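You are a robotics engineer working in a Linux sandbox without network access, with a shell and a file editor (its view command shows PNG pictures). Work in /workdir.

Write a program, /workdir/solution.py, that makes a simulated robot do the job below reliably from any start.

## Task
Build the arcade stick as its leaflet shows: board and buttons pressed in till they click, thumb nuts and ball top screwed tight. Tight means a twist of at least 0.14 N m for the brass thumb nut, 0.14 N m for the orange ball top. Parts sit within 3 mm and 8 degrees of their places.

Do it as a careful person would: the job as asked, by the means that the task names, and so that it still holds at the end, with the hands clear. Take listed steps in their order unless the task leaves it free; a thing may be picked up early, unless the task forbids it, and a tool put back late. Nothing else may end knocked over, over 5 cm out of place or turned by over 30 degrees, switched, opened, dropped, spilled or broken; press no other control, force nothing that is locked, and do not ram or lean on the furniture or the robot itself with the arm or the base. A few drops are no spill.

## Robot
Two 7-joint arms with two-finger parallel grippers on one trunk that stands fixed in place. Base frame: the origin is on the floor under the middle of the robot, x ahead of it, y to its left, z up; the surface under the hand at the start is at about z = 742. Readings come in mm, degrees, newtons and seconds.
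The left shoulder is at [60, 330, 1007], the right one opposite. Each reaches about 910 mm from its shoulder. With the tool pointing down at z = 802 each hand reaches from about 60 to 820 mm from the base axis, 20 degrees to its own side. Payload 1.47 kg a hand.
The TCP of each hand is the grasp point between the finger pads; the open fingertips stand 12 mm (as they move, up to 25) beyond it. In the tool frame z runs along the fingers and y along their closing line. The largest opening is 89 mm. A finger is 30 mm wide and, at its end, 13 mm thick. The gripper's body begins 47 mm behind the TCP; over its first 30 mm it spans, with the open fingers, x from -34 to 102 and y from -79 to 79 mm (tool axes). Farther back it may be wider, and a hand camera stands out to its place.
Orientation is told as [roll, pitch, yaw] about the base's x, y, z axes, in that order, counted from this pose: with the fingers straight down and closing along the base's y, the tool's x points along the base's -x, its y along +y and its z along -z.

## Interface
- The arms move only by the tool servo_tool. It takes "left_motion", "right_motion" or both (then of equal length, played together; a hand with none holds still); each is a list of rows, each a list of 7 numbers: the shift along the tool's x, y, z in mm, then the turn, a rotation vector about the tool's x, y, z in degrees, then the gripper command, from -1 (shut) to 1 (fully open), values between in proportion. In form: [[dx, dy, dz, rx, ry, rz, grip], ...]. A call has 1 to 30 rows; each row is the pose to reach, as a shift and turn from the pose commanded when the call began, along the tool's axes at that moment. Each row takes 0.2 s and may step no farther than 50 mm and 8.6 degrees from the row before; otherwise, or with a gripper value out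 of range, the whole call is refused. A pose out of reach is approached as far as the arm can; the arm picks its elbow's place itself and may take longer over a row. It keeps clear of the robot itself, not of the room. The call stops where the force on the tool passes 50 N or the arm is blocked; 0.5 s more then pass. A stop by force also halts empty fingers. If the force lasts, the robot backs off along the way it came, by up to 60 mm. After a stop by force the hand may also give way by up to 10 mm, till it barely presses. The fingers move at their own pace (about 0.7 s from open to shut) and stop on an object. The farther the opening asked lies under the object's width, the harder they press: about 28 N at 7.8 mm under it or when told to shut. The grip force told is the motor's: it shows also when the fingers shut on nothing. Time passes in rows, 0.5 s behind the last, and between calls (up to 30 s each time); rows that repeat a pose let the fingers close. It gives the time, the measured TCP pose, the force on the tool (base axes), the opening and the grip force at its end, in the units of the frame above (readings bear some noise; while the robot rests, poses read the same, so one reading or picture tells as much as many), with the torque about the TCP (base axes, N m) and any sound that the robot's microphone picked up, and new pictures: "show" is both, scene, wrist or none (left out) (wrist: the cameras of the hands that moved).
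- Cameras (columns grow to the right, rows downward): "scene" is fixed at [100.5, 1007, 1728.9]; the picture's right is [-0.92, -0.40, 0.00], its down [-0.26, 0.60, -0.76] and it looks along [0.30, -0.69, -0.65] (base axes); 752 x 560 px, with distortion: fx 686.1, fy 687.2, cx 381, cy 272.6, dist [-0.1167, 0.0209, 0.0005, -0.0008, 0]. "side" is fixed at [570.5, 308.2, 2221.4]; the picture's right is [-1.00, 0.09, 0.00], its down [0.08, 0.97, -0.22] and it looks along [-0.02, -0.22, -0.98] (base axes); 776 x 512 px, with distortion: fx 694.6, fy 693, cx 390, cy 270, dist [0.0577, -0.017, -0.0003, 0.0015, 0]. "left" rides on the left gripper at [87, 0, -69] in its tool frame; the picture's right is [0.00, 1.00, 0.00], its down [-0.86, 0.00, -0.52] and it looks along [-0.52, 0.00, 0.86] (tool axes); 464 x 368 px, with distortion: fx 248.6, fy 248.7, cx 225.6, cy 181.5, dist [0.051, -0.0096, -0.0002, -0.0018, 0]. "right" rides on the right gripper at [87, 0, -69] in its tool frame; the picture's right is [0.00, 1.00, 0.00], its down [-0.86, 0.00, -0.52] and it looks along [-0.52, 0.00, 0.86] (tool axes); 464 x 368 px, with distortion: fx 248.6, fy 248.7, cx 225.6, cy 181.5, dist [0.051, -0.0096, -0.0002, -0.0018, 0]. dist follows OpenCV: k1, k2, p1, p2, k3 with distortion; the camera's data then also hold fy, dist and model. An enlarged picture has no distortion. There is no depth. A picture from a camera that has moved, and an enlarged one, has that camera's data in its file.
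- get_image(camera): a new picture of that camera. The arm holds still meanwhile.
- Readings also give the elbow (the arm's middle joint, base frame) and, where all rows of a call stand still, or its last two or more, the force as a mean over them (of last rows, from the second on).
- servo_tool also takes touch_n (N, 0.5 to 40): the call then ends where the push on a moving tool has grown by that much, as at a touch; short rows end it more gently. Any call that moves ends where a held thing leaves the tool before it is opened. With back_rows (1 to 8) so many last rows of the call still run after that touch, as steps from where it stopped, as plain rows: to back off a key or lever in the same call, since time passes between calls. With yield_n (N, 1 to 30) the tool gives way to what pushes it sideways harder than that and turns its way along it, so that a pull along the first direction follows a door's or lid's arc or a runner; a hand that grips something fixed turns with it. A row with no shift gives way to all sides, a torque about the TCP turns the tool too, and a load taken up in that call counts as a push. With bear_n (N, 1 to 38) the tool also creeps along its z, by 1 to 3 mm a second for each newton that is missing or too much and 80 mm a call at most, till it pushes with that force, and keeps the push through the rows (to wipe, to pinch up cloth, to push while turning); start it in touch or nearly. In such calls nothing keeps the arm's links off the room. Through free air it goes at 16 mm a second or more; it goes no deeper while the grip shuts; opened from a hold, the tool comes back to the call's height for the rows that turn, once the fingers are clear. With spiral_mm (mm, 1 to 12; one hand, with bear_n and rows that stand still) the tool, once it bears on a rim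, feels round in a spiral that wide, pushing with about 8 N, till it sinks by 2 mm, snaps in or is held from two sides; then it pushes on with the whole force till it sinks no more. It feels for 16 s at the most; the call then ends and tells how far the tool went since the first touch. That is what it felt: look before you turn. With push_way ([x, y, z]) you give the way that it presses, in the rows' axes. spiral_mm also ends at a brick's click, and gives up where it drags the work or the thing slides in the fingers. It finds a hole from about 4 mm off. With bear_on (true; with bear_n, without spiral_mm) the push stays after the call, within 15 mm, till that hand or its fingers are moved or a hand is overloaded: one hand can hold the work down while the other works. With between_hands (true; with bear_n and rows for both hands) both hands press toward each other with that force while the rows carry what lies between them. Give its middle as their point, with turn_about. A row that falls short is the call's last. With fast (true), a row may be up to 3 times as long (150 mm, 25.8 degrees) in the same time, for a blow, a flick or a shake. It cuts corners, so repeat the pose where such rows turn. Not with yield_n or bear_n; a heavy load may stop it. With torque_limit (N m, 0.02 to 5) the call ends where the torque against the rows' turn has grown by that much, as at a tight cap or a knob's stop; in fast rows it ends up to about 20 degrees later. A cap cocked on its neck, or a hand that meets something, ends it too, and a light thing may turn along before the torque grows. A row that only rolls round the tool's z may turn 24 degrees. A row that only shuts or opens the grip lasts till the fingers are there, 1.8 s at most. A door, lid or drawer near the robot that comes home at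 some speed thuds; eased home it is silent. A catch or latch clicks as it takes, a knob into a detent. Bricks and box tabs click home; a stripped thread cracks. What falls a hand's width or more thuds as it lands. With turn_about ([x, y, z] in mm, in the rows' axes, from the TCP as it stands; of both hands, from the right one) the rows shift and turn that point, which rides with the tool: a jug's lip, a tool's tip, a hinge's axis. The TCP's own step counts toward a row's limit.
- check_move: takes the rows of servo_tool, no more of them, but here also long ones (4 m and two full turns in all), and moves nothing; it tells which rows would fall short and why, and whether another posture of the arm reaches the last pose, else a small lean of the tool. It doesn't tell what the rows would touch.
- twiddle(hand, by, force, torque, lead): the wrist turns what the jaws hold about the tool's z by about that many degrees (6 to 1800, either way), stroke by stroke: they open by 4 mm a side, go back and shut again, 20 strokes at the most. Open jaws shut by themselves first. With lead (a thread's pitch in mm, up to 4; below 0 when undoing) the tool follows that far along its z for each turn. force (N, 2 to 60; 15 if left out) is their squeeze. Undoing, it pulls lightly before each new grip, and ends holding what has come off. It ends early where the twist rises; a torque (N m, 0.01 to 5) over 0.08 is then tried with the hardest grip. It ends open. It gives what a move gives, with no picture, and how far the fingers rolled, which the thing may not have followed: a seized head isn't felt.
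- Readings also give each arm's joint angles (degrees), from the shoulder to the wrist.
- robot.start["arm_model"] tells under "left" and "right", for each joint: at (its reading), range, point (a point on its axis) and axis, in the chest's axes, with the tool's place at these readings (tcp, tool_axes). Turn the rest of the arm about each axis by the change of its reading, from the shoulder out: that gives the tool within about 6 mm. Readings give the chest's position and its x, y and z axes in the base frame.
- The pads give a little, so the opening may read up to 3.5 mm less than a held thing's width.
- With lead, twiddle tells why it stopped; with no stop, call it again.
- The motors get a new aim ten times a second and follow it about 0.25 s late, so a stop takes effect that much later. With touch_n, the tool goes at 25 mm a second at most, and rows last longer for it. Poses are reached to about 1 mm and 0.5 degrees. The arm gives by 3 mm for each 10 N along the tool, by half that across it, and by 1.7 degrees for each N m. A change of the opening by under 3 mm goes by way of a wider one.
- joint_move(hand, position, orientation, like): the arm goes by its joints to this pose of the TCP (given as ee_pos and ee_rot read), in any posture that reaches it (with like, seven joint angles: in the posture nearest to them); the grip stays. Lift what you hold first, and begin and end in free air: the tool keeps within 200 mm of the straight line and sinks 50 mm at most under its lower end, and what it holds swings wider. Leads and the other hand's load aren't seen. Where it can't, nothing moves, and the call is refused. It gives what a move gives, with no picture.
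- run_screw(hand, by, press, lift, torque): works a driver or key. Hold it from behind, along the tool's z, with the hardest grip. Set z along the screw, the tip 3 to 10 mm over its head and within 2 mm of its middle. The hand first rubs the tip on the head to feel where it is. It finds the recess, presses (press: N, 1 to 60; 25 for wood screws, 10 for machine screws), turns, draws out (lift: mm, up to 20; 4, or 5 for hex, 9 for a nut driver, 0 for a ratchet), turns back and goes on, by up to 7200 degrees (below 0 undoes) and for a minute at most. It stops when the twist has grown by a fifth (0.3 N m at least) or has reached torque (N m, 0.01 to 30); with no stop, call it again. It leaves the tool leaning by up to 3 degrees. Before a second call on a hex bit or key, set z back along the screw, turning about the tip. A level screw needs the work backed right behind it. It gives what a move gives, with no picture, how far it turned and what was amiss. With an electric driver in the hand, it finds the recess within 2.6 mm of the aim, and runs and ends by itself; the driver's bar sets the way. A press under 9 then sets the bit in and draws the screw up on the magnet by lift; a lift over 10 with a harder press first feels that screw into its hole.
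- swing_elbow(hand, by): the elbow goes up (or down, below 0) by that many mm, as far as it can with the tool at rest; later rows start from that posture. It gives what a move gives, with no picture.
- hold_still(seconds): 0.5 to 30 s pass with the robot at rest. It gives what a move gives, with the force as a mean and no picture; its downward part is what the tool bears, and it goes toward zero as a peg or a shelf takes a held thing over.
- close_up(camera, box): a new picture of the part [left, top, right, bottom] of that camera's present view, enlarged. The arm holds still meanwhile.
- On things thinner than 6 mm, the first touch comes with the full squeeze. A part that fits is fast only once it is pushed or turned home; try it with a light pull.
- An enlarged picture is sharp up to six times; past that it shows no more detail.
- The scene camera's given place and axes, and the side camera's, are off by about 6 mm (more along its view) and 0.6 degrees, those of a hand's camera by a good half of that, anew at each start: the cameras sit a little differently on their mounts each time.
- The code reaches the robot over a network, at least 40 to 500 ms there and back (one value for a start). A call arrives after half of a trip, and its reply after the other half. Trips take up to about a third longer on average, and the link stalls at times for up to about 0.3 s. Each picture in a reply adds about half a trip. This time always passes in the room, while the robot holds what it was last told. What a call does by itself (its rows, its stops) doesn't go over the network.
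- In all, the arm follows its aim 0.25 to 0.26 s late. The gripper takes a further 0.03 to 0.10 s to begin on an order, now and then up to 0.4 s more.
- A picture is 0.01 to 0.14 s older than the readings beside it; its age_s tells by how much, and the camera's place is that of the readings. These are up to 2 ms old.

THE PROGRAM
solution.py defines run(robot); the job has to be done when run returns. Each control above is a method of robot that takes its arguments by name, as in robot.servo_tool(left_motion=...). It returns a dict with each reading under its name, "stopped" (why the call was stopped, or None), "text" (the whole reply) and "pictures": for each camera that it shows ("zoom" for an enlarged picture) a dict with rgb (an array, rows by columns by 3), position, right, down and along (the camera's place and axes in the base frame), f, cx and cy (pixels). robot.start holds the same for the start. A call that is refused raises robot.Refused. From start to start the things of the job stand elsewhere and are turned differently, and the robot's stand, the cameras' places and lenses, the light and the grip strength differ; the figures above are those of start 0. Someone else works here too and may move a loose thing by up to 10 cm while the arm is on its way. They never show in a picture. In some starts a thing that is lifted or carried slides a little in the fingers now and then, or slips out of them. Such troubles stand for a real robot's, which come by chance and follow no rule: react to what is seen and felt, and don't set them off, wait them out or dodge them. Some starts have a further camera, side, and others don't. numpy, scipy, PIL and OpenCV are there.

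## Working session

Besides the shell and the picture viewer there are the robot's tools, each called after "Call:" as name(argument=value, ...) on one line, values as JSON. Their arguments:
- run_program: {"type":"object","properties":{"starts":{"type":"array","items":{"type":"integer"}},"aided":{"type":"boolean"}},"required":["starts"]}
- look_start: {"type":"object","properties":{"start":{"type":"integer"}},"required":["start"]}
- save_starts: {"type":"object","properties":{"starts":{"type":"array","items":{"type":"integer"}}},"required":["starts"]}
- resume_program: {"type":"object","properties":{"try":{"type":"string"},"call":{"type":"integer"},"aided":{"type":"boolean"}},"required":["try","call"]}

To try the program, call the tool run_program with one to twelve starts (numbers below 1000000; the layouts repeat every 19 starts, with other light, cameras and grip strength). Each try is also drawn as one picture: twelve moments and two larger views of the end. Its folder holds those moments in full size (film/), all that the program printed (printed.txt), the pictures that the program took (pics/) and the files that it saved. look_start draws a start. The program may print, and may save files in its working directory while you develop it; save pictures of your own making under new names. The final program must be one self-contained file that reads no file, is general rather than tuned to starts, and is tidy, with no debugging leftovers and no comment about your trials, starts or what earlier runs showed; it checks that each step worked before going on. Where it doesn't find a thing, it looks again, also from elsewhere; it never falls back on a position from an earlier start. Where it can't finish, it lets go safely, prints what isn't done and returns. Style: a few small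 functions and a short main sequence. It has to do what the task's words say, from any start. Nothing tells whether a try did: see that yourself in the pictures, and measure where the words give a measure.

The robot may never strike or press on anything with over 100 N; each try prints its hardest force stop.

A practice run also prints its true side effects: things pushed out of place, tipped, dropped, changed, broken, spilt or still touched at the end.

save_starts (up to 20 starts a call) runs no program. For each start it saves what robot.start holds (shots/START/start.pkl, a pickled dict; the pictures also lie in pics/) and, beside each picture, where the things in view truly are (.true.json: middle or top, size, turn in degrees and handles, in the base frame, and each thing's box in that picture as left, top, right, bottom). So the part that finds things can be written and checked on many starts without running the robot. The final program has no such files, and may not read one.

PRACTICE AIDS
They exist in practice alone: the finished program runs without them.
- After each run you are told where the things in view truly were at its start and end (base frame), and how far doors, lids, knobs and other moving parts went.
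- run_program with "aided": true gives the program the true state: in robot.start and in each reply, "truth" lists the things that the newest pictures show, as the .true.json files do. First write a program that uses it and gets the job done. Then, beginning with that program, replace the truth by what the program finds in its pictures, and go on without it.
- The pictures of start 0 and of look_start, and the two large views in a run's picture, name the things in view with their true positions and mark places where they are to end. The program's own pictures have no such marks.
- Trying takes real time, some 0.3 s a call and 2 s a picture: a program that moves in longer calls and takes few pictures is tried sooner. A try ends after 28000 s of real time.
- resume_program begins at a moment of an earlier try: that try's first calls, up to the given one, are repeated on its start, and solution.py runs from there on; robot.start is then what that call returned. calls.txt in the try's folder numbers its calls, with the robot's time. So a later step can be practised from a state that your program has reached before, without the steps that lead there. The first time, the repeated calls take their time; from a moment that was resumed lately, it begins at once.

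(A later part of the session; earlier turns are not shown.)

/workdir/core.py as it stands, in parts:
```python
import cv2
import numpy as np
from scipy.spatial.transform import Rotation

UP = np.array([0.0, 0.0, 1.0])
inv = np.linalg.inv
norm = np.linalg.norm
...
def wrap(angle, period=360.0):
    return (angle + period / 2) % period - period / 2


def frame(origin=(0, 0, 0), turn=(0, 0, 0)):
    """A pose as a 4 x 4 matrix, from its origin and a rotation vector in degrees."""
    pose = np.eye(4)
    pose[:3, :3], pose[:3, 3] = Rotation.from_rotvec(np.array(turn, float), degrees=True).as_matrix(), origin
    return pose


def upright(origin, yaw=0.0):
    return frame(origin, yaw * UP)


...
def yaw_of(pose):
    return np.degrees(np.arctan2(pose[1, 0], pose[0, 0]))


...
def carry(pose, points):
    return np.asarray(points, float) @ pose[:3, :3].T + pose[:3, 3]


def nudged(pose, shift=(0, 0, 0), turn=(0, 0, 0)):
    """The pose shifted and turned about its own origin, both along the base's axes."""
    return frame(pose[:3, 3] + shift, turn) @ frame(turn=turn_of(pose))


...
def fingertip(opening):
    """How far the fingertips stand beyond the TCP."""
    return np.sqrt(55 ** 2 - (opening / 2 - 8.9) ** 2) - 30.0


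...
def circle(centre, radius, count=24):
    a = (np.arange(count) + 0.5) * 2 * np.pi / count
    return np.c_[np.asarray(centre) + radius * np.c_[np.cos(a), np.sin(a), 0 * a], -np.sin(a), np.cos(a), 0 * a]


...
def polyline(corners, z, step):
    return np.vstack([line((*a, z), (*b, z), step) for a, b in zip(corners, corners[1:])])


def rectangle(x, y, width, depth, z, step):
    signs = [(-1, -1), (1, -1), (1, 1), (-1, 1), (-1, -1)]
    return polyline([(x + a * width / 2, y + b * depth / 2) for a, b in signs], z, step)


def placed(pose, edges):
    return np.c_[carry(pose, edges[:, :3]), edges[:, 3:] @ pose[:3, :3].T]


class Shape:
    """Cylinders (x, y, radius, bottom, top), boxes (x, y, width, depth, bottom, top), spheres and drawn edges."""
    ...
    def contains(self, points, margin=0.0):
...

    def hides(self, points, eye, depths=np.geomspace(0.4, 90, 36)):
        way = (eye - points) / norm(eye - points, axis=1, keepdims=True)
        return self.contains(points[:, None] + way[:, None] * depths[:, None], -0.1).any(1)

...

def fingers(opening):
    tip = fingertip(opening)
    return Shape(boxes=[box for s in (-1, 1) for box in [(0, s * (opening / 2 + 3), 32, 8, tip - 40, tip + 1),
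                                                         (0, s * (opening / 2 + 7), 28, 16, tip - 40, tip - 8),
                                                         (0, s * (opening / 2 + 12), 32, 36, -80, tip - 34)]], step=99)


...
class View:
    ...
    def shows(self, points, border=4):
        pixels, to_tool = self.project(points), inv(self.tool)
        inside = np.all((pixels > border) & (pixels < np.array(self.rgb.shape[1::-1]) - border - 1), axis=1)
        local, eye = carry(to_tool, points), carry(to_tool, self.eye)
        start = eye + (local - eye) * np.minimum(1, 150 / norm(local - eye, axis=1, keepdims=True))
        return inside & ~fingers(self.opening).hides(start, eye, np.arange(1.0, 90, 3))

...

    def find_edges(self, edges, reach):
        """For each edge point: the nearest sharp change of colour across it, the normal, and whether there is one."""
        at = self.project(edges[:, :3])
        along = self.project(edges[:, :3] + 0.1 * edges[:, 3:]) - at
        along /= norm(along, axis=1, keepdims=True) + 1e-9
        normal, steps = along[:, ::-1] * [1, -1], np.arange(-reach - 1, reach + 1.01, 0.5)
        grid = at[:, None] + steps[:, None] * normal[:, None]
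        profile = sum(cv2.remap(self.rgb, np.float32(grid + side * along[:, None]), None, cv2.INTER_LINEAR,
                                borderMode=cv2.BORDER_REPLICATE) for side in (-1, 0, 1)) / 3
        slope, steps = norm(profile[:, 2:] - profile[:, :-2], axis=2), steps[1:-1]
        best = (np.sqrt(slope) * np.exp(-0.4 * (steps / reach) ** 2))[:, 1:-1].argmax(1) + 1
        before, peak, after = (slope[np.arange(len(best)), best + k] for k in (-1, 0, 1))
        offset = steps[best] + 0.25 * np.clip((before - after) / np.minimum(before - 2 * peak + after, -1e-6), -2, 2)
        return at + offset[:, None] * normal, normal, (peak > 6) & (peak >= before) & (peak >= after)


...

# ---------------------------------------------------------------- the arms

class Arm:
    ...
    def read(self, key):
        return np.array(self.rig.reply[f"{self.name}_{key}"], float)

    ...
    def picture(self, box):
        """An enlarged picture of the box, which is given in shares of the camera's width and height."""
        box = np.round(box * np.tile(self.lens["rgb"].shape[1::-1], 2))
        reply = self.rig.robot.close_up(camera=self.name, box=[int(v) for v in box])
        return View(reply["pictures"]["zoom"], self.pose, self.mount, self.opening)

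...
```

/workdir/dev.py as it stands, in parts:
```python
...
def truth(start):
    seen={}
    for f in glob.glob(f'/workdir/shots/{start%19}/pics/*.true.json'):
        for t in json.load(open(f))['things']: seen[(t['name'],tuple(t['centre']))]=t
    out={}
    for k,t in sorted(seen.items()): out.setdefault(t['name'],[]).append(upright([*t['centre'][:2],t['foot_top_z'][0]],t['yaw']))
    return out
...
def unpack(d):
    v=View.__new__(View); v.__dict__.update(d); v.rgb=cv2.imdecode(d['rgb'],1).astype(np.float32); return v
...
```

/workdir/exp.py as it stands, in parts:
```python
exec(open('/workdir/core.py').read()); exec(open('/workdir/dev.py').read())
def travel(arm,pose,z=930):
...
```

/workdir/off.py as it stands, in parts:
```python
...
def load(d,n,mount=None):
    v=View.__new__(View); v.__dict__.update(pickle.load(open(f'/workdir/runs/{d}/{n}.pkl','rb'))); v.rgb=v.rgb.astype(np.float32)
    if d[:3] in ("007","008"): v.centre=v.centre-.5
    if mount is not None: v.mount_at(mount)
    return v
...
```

View /workdir/v/a.png

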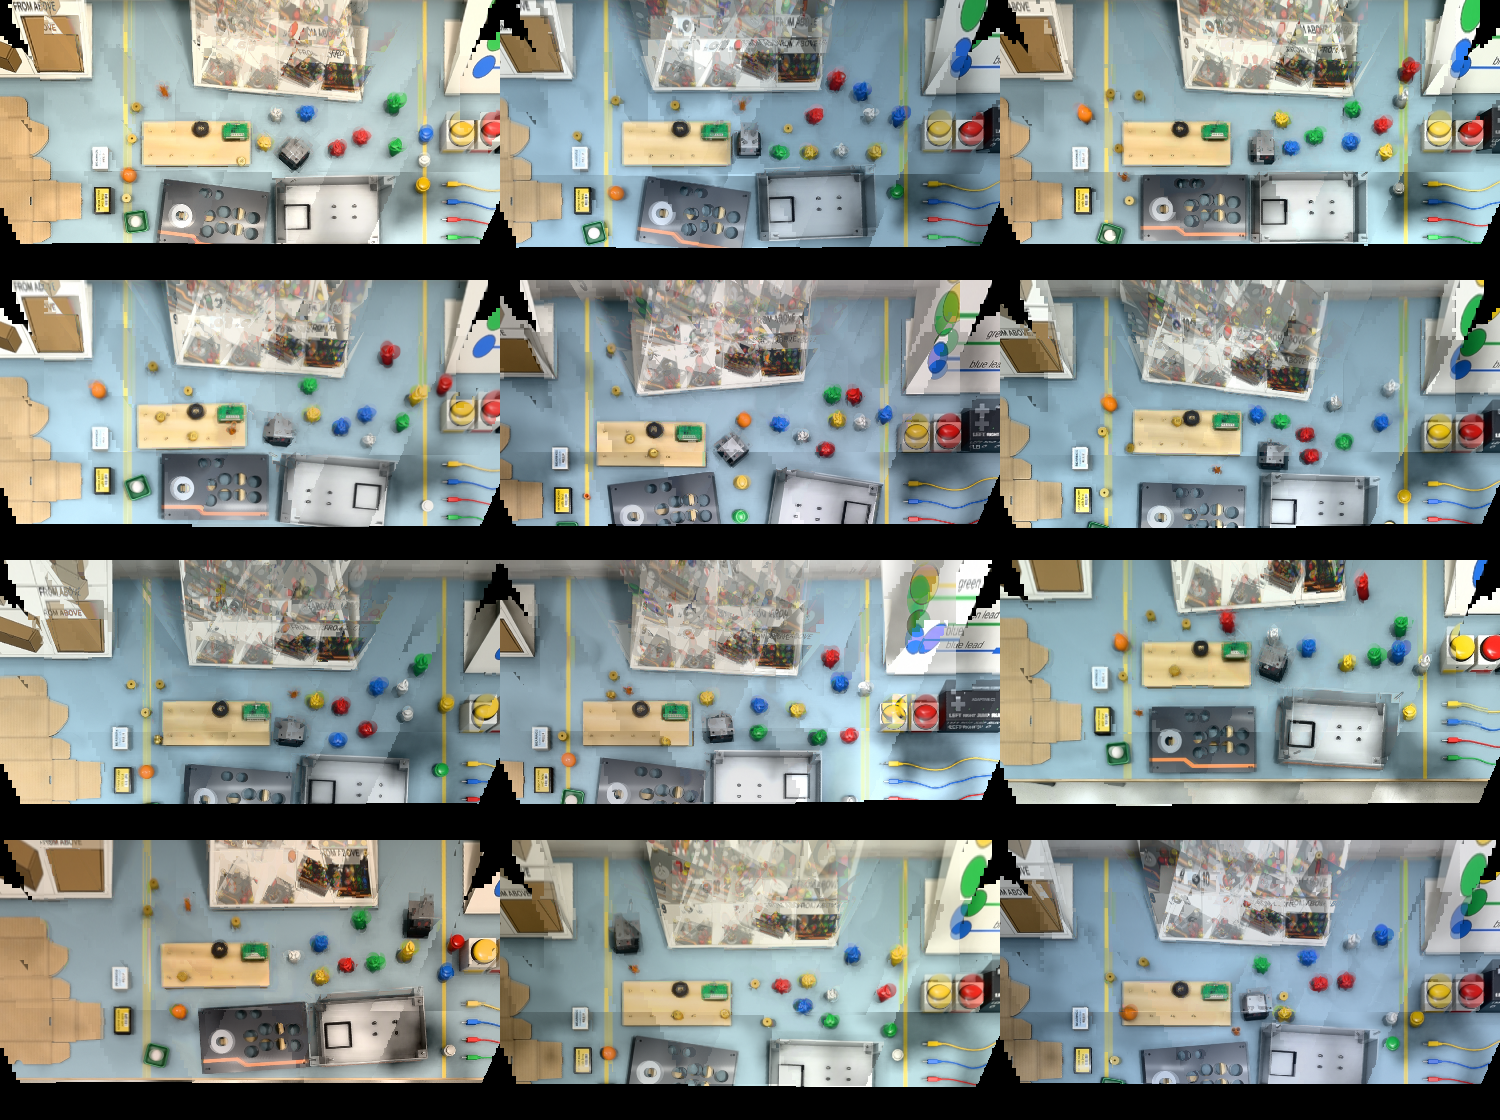

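```bash
mkdir -p /workdir/src && cd /workdir && python3 - <<'EOF'
s=open('core.py').read()
geo=s[:s.index("def fingers(opening)")]
geo=geo.replace("import cv2\n","from dataclasses import dataclass\nfrom functools import cached_property, lru_cache\n\nimport cv2\n").replace("from scipy.spatial","from scipy import ndimage\nfrom scipy.spatial")
open('src/a_geometry.py','w').write(geo)
EOF
cat > src/b_kit.py <<'EOF'
# ---------------------------------------------------------------- the kit, in mm above each part's underside

HOLES = {"red": [(-10, 5), (-10, -33)], "yellow": [(26, 19), (26, -19)], "green": [(62, 19), (62, -19)],
         "blue": [(98, 13), (98, -25)], "white": [(-30, 58), (6, 58)]}
STUDS = [(-118, 68), (-118, -68), (118, 68), (118, -68)]
SHAFT = (-80, -4)
POSTS = (40, 8)
STRIPE = [[(-130, -44.6), (-41.5, -44.6), (-20.7, -60.6), (130, -60.6)],
          [(-130, -53.0), (-46.7, -53.0), (-25.9, -69.0), (130, -69.0)]]
SIGNS = [(a, b) for a in (-1, 1) for b in (-1, 1)]
TRAY, STAND, RIM = 8.0, 20.0, 50.0

# Hue in degrees, saturation and brightness, each from and to.
COLOURS = {"red": [-15, 10, 0.45, 1, 30, 999], "orange": [10, 35, 0.55, 1, 30, 999], "yellow": [36, 62, 0.33, 1, 30, 999],
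           "green": [110, 170, 0.35, 1, 30, 999], "blue": [205, 240, 0.45, 1, 30, 999], "white": [-99, 360, 0, 0.14, 90, 999],
           "black": [-99, 360, 0, 1, 0, 95], "mat": [170, 215, 0.12, 0.45, 50, 999], "wood": [25, 62, 0.22, 0.62, 70, 999]}


@dataclass(eq=False)
class Part:
    name: str
    shape: Shape
    colour: str = None
    height: float = 0.0
    radius: float = 0.0
    width: float = 0.0                # between the fingers
    tips: float = 0.0                 # height of the fingertips in the grip
    period: float = 0.0               # turn after which it looks the same; 0 for round parts
    levels: tuple = (0.0, TRAY)       # heights above the bench at which it may stand
    tumbles: bool = False


def button(colour, bore):
    shape = Shape(cylinders=[(0, 0, bore - 0.45, 1, 25), (0, 0, bore + 1.6, 25, 27.5), (0, 0, bore - 2.6, 27.5, 31.7)])
    return Part(colour + " button", shape, colour, 32, bore + 1.6, 2 * bore + 3.2, 20, tumbles=True)


CASE = Part("case", Shape(
    cylinders=[(POSTS[0] + 26 * a, POSTS[1] + 14 * b, 3.9, 8, 14) for a, b in SIGNS],
    boxes=[(128.5 * s, 0, 3, 160, 0, RIM) for s in (-1, 1)] + [(0, 78.5 * s, 260, 3, 0, RIM) for s in (-1, 1)]
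    + [(*stud, 18, 18, 8, RIM) for stud in STUDS] + [(SHAFT[0] + 30 * s, SHAFT[1], 3.2, 63, 8, 18) for s in (-1, 1)]
    + [(SHAFT[0], SHAFT[1] + 30 * s, 63, 3.2, 8, 18) for s in (-1, 1)], step=4), height=RIM, radius=150, period=360, levels=(0,))
PANEL = Part("top panel", Shape(
    marks=[circle((*hole, 3), 12 if colour == "white" else 15) for colour in HOLES for hole in HOLES[colour]]
    + [circle((*stud, 3), 3, 8) for stud in STUDS] + [circle((*SHAFT, 3), 12), circle((*SHAFT, 3), 29, 60)]
    + [polyline(side, 3, 3) for side in STRIPE] + [rectangle(0, 0, 260, 160, 3, 8)]), height=3, radius=150, period=360, levels=(STAND,))
LEVER = Part("lever unit", Shape(
    cylinders=[(0, 0, 4.4, 42, 72), (0, 0, 3, 72, 81)], boxes=[(0, 0, 55.2, 55.2, 0, 21), (0, 0, 55.8, 55.8, 41, 42)],
    marks=[circle((21 * a, 21 * b, 42), 2.5, 12) for a, b in SIGNS], step=3), None, 82, 40, 56, 25, period=90)
BOARD = Part("board", Shape(
    boxes=[(0, 0, 62, 37.6, 0, 1.6), (0, -15.2, 52, 6, 1.6, 8.6), (0, 14, 12.5, 9.4, 1.6, 9.1)],
    marks=[circle((26 * s, 14, 1.6), 2, 12) for s in (-1, 1)]), "green", 9, 36, 62, -3.5, period=360, levels=(STAND, TRAY, 0))
NUT = Part("thumb nut", Shape(
    cylinders=[(0, 0, 6.5, 0, 3), (0, 0, 10.75, 3, 12)], marks=[circle((0, 0, 12), 2.8, 16), circle((0, 0, 0), 3.6, 16)],
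    step=1.2), "yellow", 12, 11, 21.5, 3.5, tumbles=True)
BUTTONS = {colour: button(colour, 12 if colour == "white" else 15) for colour in HOLES}
SLEEVE = Part("sleeve", Shape(cylinders=[(0, 0, 6.25, 0, 29.4)], marks=[circle((0, 0, z), 4.75) for z in (0, 29.4)], step=1.5),
              "orange", 29.4, 6.25, 12.5, 12, tumbles=True)
WASHER = Part("dust washer", Shape(cylinders=[(0, 0, 18.9, 0, 2)], marks=[circle((0, 0, z), 7) for z in (0, 2)]),
              "black", 2, 19, 37.8, -2, levels=(STAND, TRAY, 0))
BALL = Part("ball top", Shape(spheres=[(16.0, 17.4)]), "orange", 33.4, 17.4, 34.8, 8)


EOF
cat > src/c_pictures.py <<'EOF'
# ---------------------------------------------------------------- pictures

class View:
    """An undistorted picture, with the poses of the tool and the camera."""

    def __init__(self, picture, tool, mount, opening, gains):
        self.rgb = (picture["rgb"] * gains).astype(np.float32)
        self.f, self.centre = picture["f"], np.array([picture["cx"], picture["cy"]]) - 0.5
        self.tool, self.camera, self.opening = tool, tool @ mount, opening

    @property
    def eye(self):
        return self.camera[:3, 3]

    def project(self, points):
        local = (np.asarray(points) - self.eye) @ self.camera[:3, :3]
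        return self.centre + self.f * local[..., :2] / np.maximum(local[..., 2:], 1)

    def sample(self, image, points):
        return cv2.remap(image, np.float32(self.project(points)), None, cv2.INTER_LINEAR)

    @cached_property
    def clear(self):
        """1 where the picture isn't hidden by the fingers."""
        mask, tip = np.zeros(self.rgb.shape[:2], np.uint8), fingertip(self.opening)
        mask[3:-3, 3:-3] = 1
        for side in (-1, 1):
            for near, far, back, front in [(-1, 7, 40, -1), (-1, 15, 40, 8), (-6, 30, 90, 34)]:
                corners = [(x, side * (self.opening / 2 + y), tip - z) for x in (-16, 16) for y in (near, far) for z in (back, front)]
                cv2.fillConvexPoly(mask, cv2.convexHull(np.int32(self.project(carry(self.tool, corners)))), 0)
        return np.float32(mask)

    def coloured(self, colour):
        hsv = cv2.cvtColor(cv2.GaussianBlur(self.rgb, None, 0.7), cv2.COLOR_RGB2HSV)
        hsv[..., 0] = (hsv[..., 0] + 60) % 360 - 60
        return np.float32(np.all((hsv >= COLOURS[colour][::2]) & (hsv <= COLOURS[colour][1::2]), axis=2))

    def outline(self, shape, pose):
        """The shape's edges that this picture shows, in the shape's own frame."""
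        edges = shape.outline(carry(inv(pose), self.eye))
        return edges[self.sample(self.clear, carry(pose, edges[None, :, :3]))[0] > 0.9]

EOF
python3 - <<'EOF'
s=open('/workdir/core.py').read()
open('/workdir/src/c_pictures.py','a').write(s[s.index("    def find_edges"):s.index("# ---------------------------------------------------------------- the arms")])
EOF
cat > src/d_bench.py <<'EOF'
# ---------------------------------------------------------------- the map of the bench

CELL = 2.0
GRID = np.stack(np.mgrid[160:900:CELL, -640:580:CELL, 0:1], -1)[:, :, 0]


def cell_of(points):
    cells = np.round((np.asarray(points)[..., :2] - GRID[0, 0, :2]) / CELL).astype(int)
    return tuple(np.moveaxis(np.clip(cells, 0, np.array(GRID.shape[:2]) - 1), -1, 0))


class BenchMap:
    """Edges, colours and heights over the bench, from views that overlap."""

    def __init__(self, views, table):
        self.views, self.table = views, table
        self.edges, self.colours, self.masks = (lru_cache(40)(f) for f in (self.edges, self.colours, self.masks))

    def slices(self, images, z):
        """The images as they fall on the level z, each with a mask of the cells that it shows."""
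        corners = np.float32([(0, 0), (0, 100), (100, 0), (100, 100)])
        for view, image in zip(self.views, images):
            cells = corners + np.float32(cell_of(view.eye)[::-1]) - 50
            pixels = view.project(np.c_[GRID[0, 0, :2] + CELL * cells[:, ::-1], [self.table + z] * 4])
            warp = cv2.getPerspectiveTransform(np.float32(pixels), cells)
            yield [cv2.warpPerspective(layer, warp, GRID.shape[1::-1]) for layer in (image, view.clear)]

    def masks(self, colour):
        return [view.coloured(colour) for view in self.views]

    def colours(self, colour, z):
        """The share of the views in which each cell has the colour."""
        layers = list(self.slices(self.masks(colour), z))
        return sum(layer * seen for layer, seen in layers) / (0.2 + sum(seen for _, seen in layers))

    def edges(self, z):
        """For four directions, the share of the views in which each cell has an edge."""
        total, count = 0, 0.2
        for layer, seen in self.slices([view.rgb for view in self.views], z):
            seen, dx, dy = cv2.erode(seen, None), cv2.Sobel(layer, -1, 0, 1), cv2.Sobel(layer, -1, 1, 0)
            across = np.sqrt([cv2.transform(d * d, np.ones((1, 3))) for d in (dy, 0.7 * (dy - dx), dx, 0.7 * (dy + dx))])
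            total, count = total + seen * np.clip((across - 0.6 * across[[2, 3, 0, 1]]) / 90, 0, 1), count + seen
        return total / count

    def match(self, part, pose, blur=0.0):
        """How well the part, shifted from this pose to each cell, matches the views."""
        def mean(points, layer):
            total = np.zeros(GRID.shape[:2], np.float32)
            for k, (x, y, z) in enumerate(points):
                shift = np.float32([[1, 0, -round(y / CELL)], [0, 1, -round(x / CELL)]])
                total += cv2.warpAffine(layer(k, 3 * round(z / 3)), shift, total.shape[::-1], flags=cv2.INTER_NEAREST)
            return total / len(points)

        edges = placed(pose, part.shape.outline(carry(inv(pose), 500 * UP)))
        edges = edges[abs(edges[:, 5]) < 0.8]
        edges = edges[::len(edges) // 120 + 1]
        bins = np.round(np.degrees(np.arctan2(edges[:, 4], edges[:, 3])) / 45).astype(int) % 4
        score = mean(edges[:, :3], lambda k, z: self.edges(z)[bins[k]])
        if part.colour:
            score *= mean(carry(pose, part.shape.core), lambda k, z: self.colours(part.colour, z))
        return score

    def search(self, part, poses, count):
        """The best matches of the part in any of the poses, with their scores."""
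        best, which = 0, 0
        for k, pose in enumerate(poses):
            score = self.match(part, pose)
            best, which = np.maximum(best, score), np.where(score > best, k, which)
        found = []
        for _ in range(count):
            cell = np.unravel_index(best.argmax(), best.shape)
            found.append((nudged(poses[which[cell]], GRID[cell] + self.table * UP), best[cell]))
            best[norm(GRID - GRID[cell], axis=2) < part.radius + 12] = 0
        return found


def standing(part):
    """The poses over the origin in which the part may stand upright."""
    yaws = np.arange(0, part.period, 350 / part.radius) if part.period else [0]
    return [upright(level * UP, yaw) for level in part.levels for yaw in yaws]


EOF
python3 - <<'EOF'
p='/workdir/src/a_geometry.py'; s=open(p).read()
s=s.replace('''    def hides(self''','''    @cached_property
    def core(self):
        """Points that lie well inside."""
        points = np.random.default_rng(0).uniform((-35, -35, 0), (35, 35, 35), (40000, 3))
        return points[self.contains(points, -0.7)][:40]

    def hides(self''')
open(p,'w').write(s)
EOF
cat > offl.py <<'EOF'
import os,glob
os.makedirs('/tmp/w',exist_ok=True); os.chdir('/tmp/w')
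for f in sorted(glob.glob('/workdir/src/*.py')): exec(compile(open(f).read(),f,'exec'))
exec(open('/workdir/dev.py').read())
os.chdir('/workdir')
MAT=np.array([146,172,183.])
def survey(s,cal=True,full=True):
    S=pickle.load(open(glob.glob(f'/workdir/runs/01[45]_start{s}/survey.pkl')[0],'rb'))
    V=[unpack(d) for d in S['views'] if (d['box']==(0,0,1,1))==full]
    for a in ('left','right'):
        px=np.vstack([v.rgb.reshape(-1,3) for v in V if v.arm==a]); r,g,b=px.T+8
        mat=np.median(px[(b>r*1.04)&(b<r*1.6)&(g>r*1.06)&(g>90)],0); gain=MAT/mat; gain/=gain[1]
        for v in V:
            if v.arm==a: v.rgb*=gain.astype(np.float32); v.camera=v.tool@S['mounts' if cal else 'mounts0'][a]
    return S,V
NAMES={'thumb nut':'brass thumb nut','red button':'red arcade button','yellow button':'yellow arcade button','green button':'green arcade button','sleeve':'orange shaft sleeve','dust washer':'black dust washer','board':'green encoder board','lever unit':'lever unit','top panel':'top panel','case':'arcade stick case'}
EOF
cat > t4.py <<'EOF'
exec(open('/workdir/offl.py').read())
import sys
for s in map(int,sys.argv[1:]):
    S,V=survey(s); T=truth(s); M=BenchMap(V,742); o=f'{s}:'
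    for part,n in [(PANEL,1),(CASE,1),(LEVER,1),(BOARD,1),(NUT,4),*[(b,2) for b in BUTTONS.values()],(SLEEVE,1),(WASHER,1),(BALL,1)]:
        t=time.time(); F=M.search(part,standing(part),n+1); o+=f' {part.name[:5]}'+(f'({time.time()-t:.0f}s)' if time.time()-t>2 else '')
        for k,(p,q) in enumerate(F):
            tr=T.get(NAMES.get(part.name)); ok='' if tr is None else '+' if any(norm((p-x)[:2,3])<6 and (not part.period or abs(wrap(yaw_of(p)-yaw_of(x),part.period))<8) for x in tr) else '-'
            o+=(' |' if k==n else ' ')+f'{q*100:.0f}{ok}'
    print(o,flush=True)
EOF
(python3 t4.py 17 2 0 5 12 10 & python3 t4.py 11 13 4 9 15 1; wait) 2>&1
```

```text
11: top p(16s) 50- |43- case(19s) 46+ |43- lever(4s) 69+ |65- board(16s) 32- |30- thumb 91+ 86+ 76+ 69+ |60- red b(2s) 85+ 78+ |12- yello 88+ 79+ |56- green 77+ 65+ |46- blue  85 82 |15 white 67 66 |52 sleev 81+ |50- dust  68+ |45- ball  75 |19
17: top p(16s) 63+ |48- case(20s) 59+ |43- lever(4s) 79+ |68- board(16s) 37- |36- thumb 89+ 68+ 54- 53- |52- red b 83+ 82+ |35- yello 77+ 68+ |52- green 83+ 81+ |44- blue  86 77 |45 white 73 67 |66 sleev 81+ |43- dust  68+ |36- ball  61 |18
2: top p(15s) 74+ |49- case(19s) 74+ |43- lever(4s) 79+ |64- board(18s) 35- |32- thumb 89+ 87+ 84+ 84+ |59- red b(2s) 84+ 82+ |43- yello 83+ 81+ |53- green 86+ 63+ |42- blue  83 81 |32 white 67 67 |60 sleev 78+ |55- dust  78+ |46- ball  76 |16
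13: top p(14s) 46- |45- case(20s) 53+ |45- lever(5s) 71+ |68- board(19s) 33- |30- thumb 87+ 76+ 69+ 67+ |61- red b(2s) 81+ 74+ |44- yello 85+ 83+ |47- green 81+ 79+ |46- blue  86 85 |26 white 70 53 |52 sleev 73+ |40- dust  60+ |38- ball  60 |20
4: top p(14s) 84+ |49- case(16s) 79+ |51- lever(3s) 76+ |63- board(15s) 40- |34- thumb 87+ 87+ 86+ 85+ |64- red b 84+ 76- |35- yello 83+ 81+ |55- green 83+ 77+ |34- blue  86 81 |20 white 73 70 |68 sleev 68+ |64- dust  77+ |45- ball  78 |22
0: top p(14s) 86+ |49- case(17s) 75+ |48- lever(3s) 78+ |66- board(15s) 36- |32- thumb 88+ 83+ 79+ 61- |60- red b 82+ 71+ |44- yello 83+ 82+ |55- green 86+ 85+ |43- blue  87 87 |29 white 66 61 |58 sleev 73+ |59- dust  78+ |43- ball  78 |21
9: top p(13s) 83+ |52- case(17s) 78+ |48- lever(3s) 72+ |64- board(14s) 35- |34- thumb 89+ 84+ 83+ 83+ |59- red b 81+ 61+ |15- yello 86+ 82+ |52- green 84+ 79+ |34- blue  87 77 |16 white 75 73 |62 sleev 73+ |60- dust  78+ |46- ball  82 |24
5: top p(14s) 83+ |47- case(17s) 62+ |50- lever(3s) 75+ |69- board(14s) 37- |36- thumb 87+ 85+ 69+ 59- |59+ red b 78+ 74+ |36- yello 86+ 74+ |57- green 85+ 83+ |39- blue  86 85 |45 white 67 66 |59 sleev 72+ |54- dust  67+ |39- ball  75 |20
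12: top p(13s) 47- |47+ case(15s) 46+ |44- lever(2s) 71+ |66- board(12s) 35- |31- thumb 86+ 74+ 64+ 62- |58- red b 78+ 77+ |42- yello 87+ 77+ |56- green 86+ 68+ |48- blue  85 81 |31 white 67 66 |52 sleev 62- |55+ dust  63+ |43- ball  84 |19
15: top p(13s) 46- |41+ case(16s) 47+ |45- lever(2s) 72+ |68- board(12s) 34- |31- thumb 83+ 78+ 77+ 57- |55+ red b 82+ 75+ |42- yello 82+ 77+ |52- green 80+ 69+ |45- blue  85 80 |48 white 68 65 |54 sleev 75+ |50- dust  65+ |40- ball  72 |15
1: top p(9s) 47- |40- case(10s) 54+ |46- lever 73+ |67- board(9s) 34- |32- thumb 88+ 87+ 72+ 57- |51- red b 82+ 81+ |40- yello 80+ 69+ |53- green 85+ 67+ |44- blue  85 81 |44 white 68 66 |57 sleev 62- |61+ dust  74+ |40- ball  78 |18
10: top p(10s) 49- |44- case(11s) 54+ |45- lever 74+ |68- board(10s) 37- |34- thumb 87+ 86+ 81+ 72+ |62- red b 84+ 76+ |40- yello 69+ 53- |50- green 87+ 86+ |44- blue  89 84 |45 white 71 68 |52 sleev 67+ |64- dust  79+ |43- ball  84 |22
```

```bash
cd /workdir && ls -la && ls src runs | head -80
```

```text
total 128
drwxr-xr-x  8 agent agent  4096 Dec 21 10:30 .
drwxr-xr-x 22 root  root   4096 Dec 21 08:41 ..
-rw-r--r--  1 agent agent   286 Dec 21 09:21 M007.pkl
-rw-r--r--  1 agent agent 17698 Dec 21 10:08 core.py
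-rw-r--r--  1 agent agent  2611 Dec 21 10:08 dev.py
-rw-r--r--  1 agent agent  2416 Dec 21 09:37 exp.py
-rw-r--r--  1 agent agent  4457 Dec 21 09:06 geo.py
-rw-r--r--  1 agent agent   905 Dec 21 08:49 layouts.py
-rw-r--r--  1 agent agent  2442 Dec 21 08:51 lib0.py
-rw-r--r--  1 agent agent   578 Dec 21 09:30 mont.py
-rw-r--r--  1 agent agent  1908 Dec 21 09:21 off.py
-rw-r--r--  1 agent agent  1110 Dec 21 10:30 offl.py
drwxr-xr-x  2 agent agent  4096 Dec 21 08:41 pics
drwxr-xr-x 29 agent agent  4096 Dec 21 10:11 runs
-rw-r--r--  1 agent agent  2582 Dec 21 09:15 shapes.py
drwxr-xr-x 21 agent agent  4096 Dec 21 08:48 shots
-rw-r--r--  1 agent agent 11292 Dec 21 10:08 solution.py
drwxr-xr-x  2 agent agent  4096 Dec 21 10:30 src
drwxr-xr-x  3 agent agent  4096 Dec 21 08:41 start0
-rw-r--r--  1 agent agent   663 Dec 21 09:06 t1.py
-rw-r--r--  1 agent agent  2697 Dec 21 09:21 t2.py
-rw-r--r--  1 agent agent   982 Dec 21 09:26 t3.py
-rw-r--r--  1 agent agent   724 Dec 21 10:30 t4.py
drwxr-xr-x  2 agent agent  4096 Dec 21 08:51 v
runs:
002_start0
003_start0
004_start0
005_start0
006_start11
006_start17
006_start8
007_start0
008_start0
009_start10
009_start13
010_start17
011_start17
012_start17
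013_start17
014_start0
014_start1
014_start10
014_start11
014_start12
014_start13
014_start15
014_start17
014_start2
014_start4
014_start5
014_start9

src:
a_geometry.py
b_kit.py
c_pictures.py
d_bench.py
```

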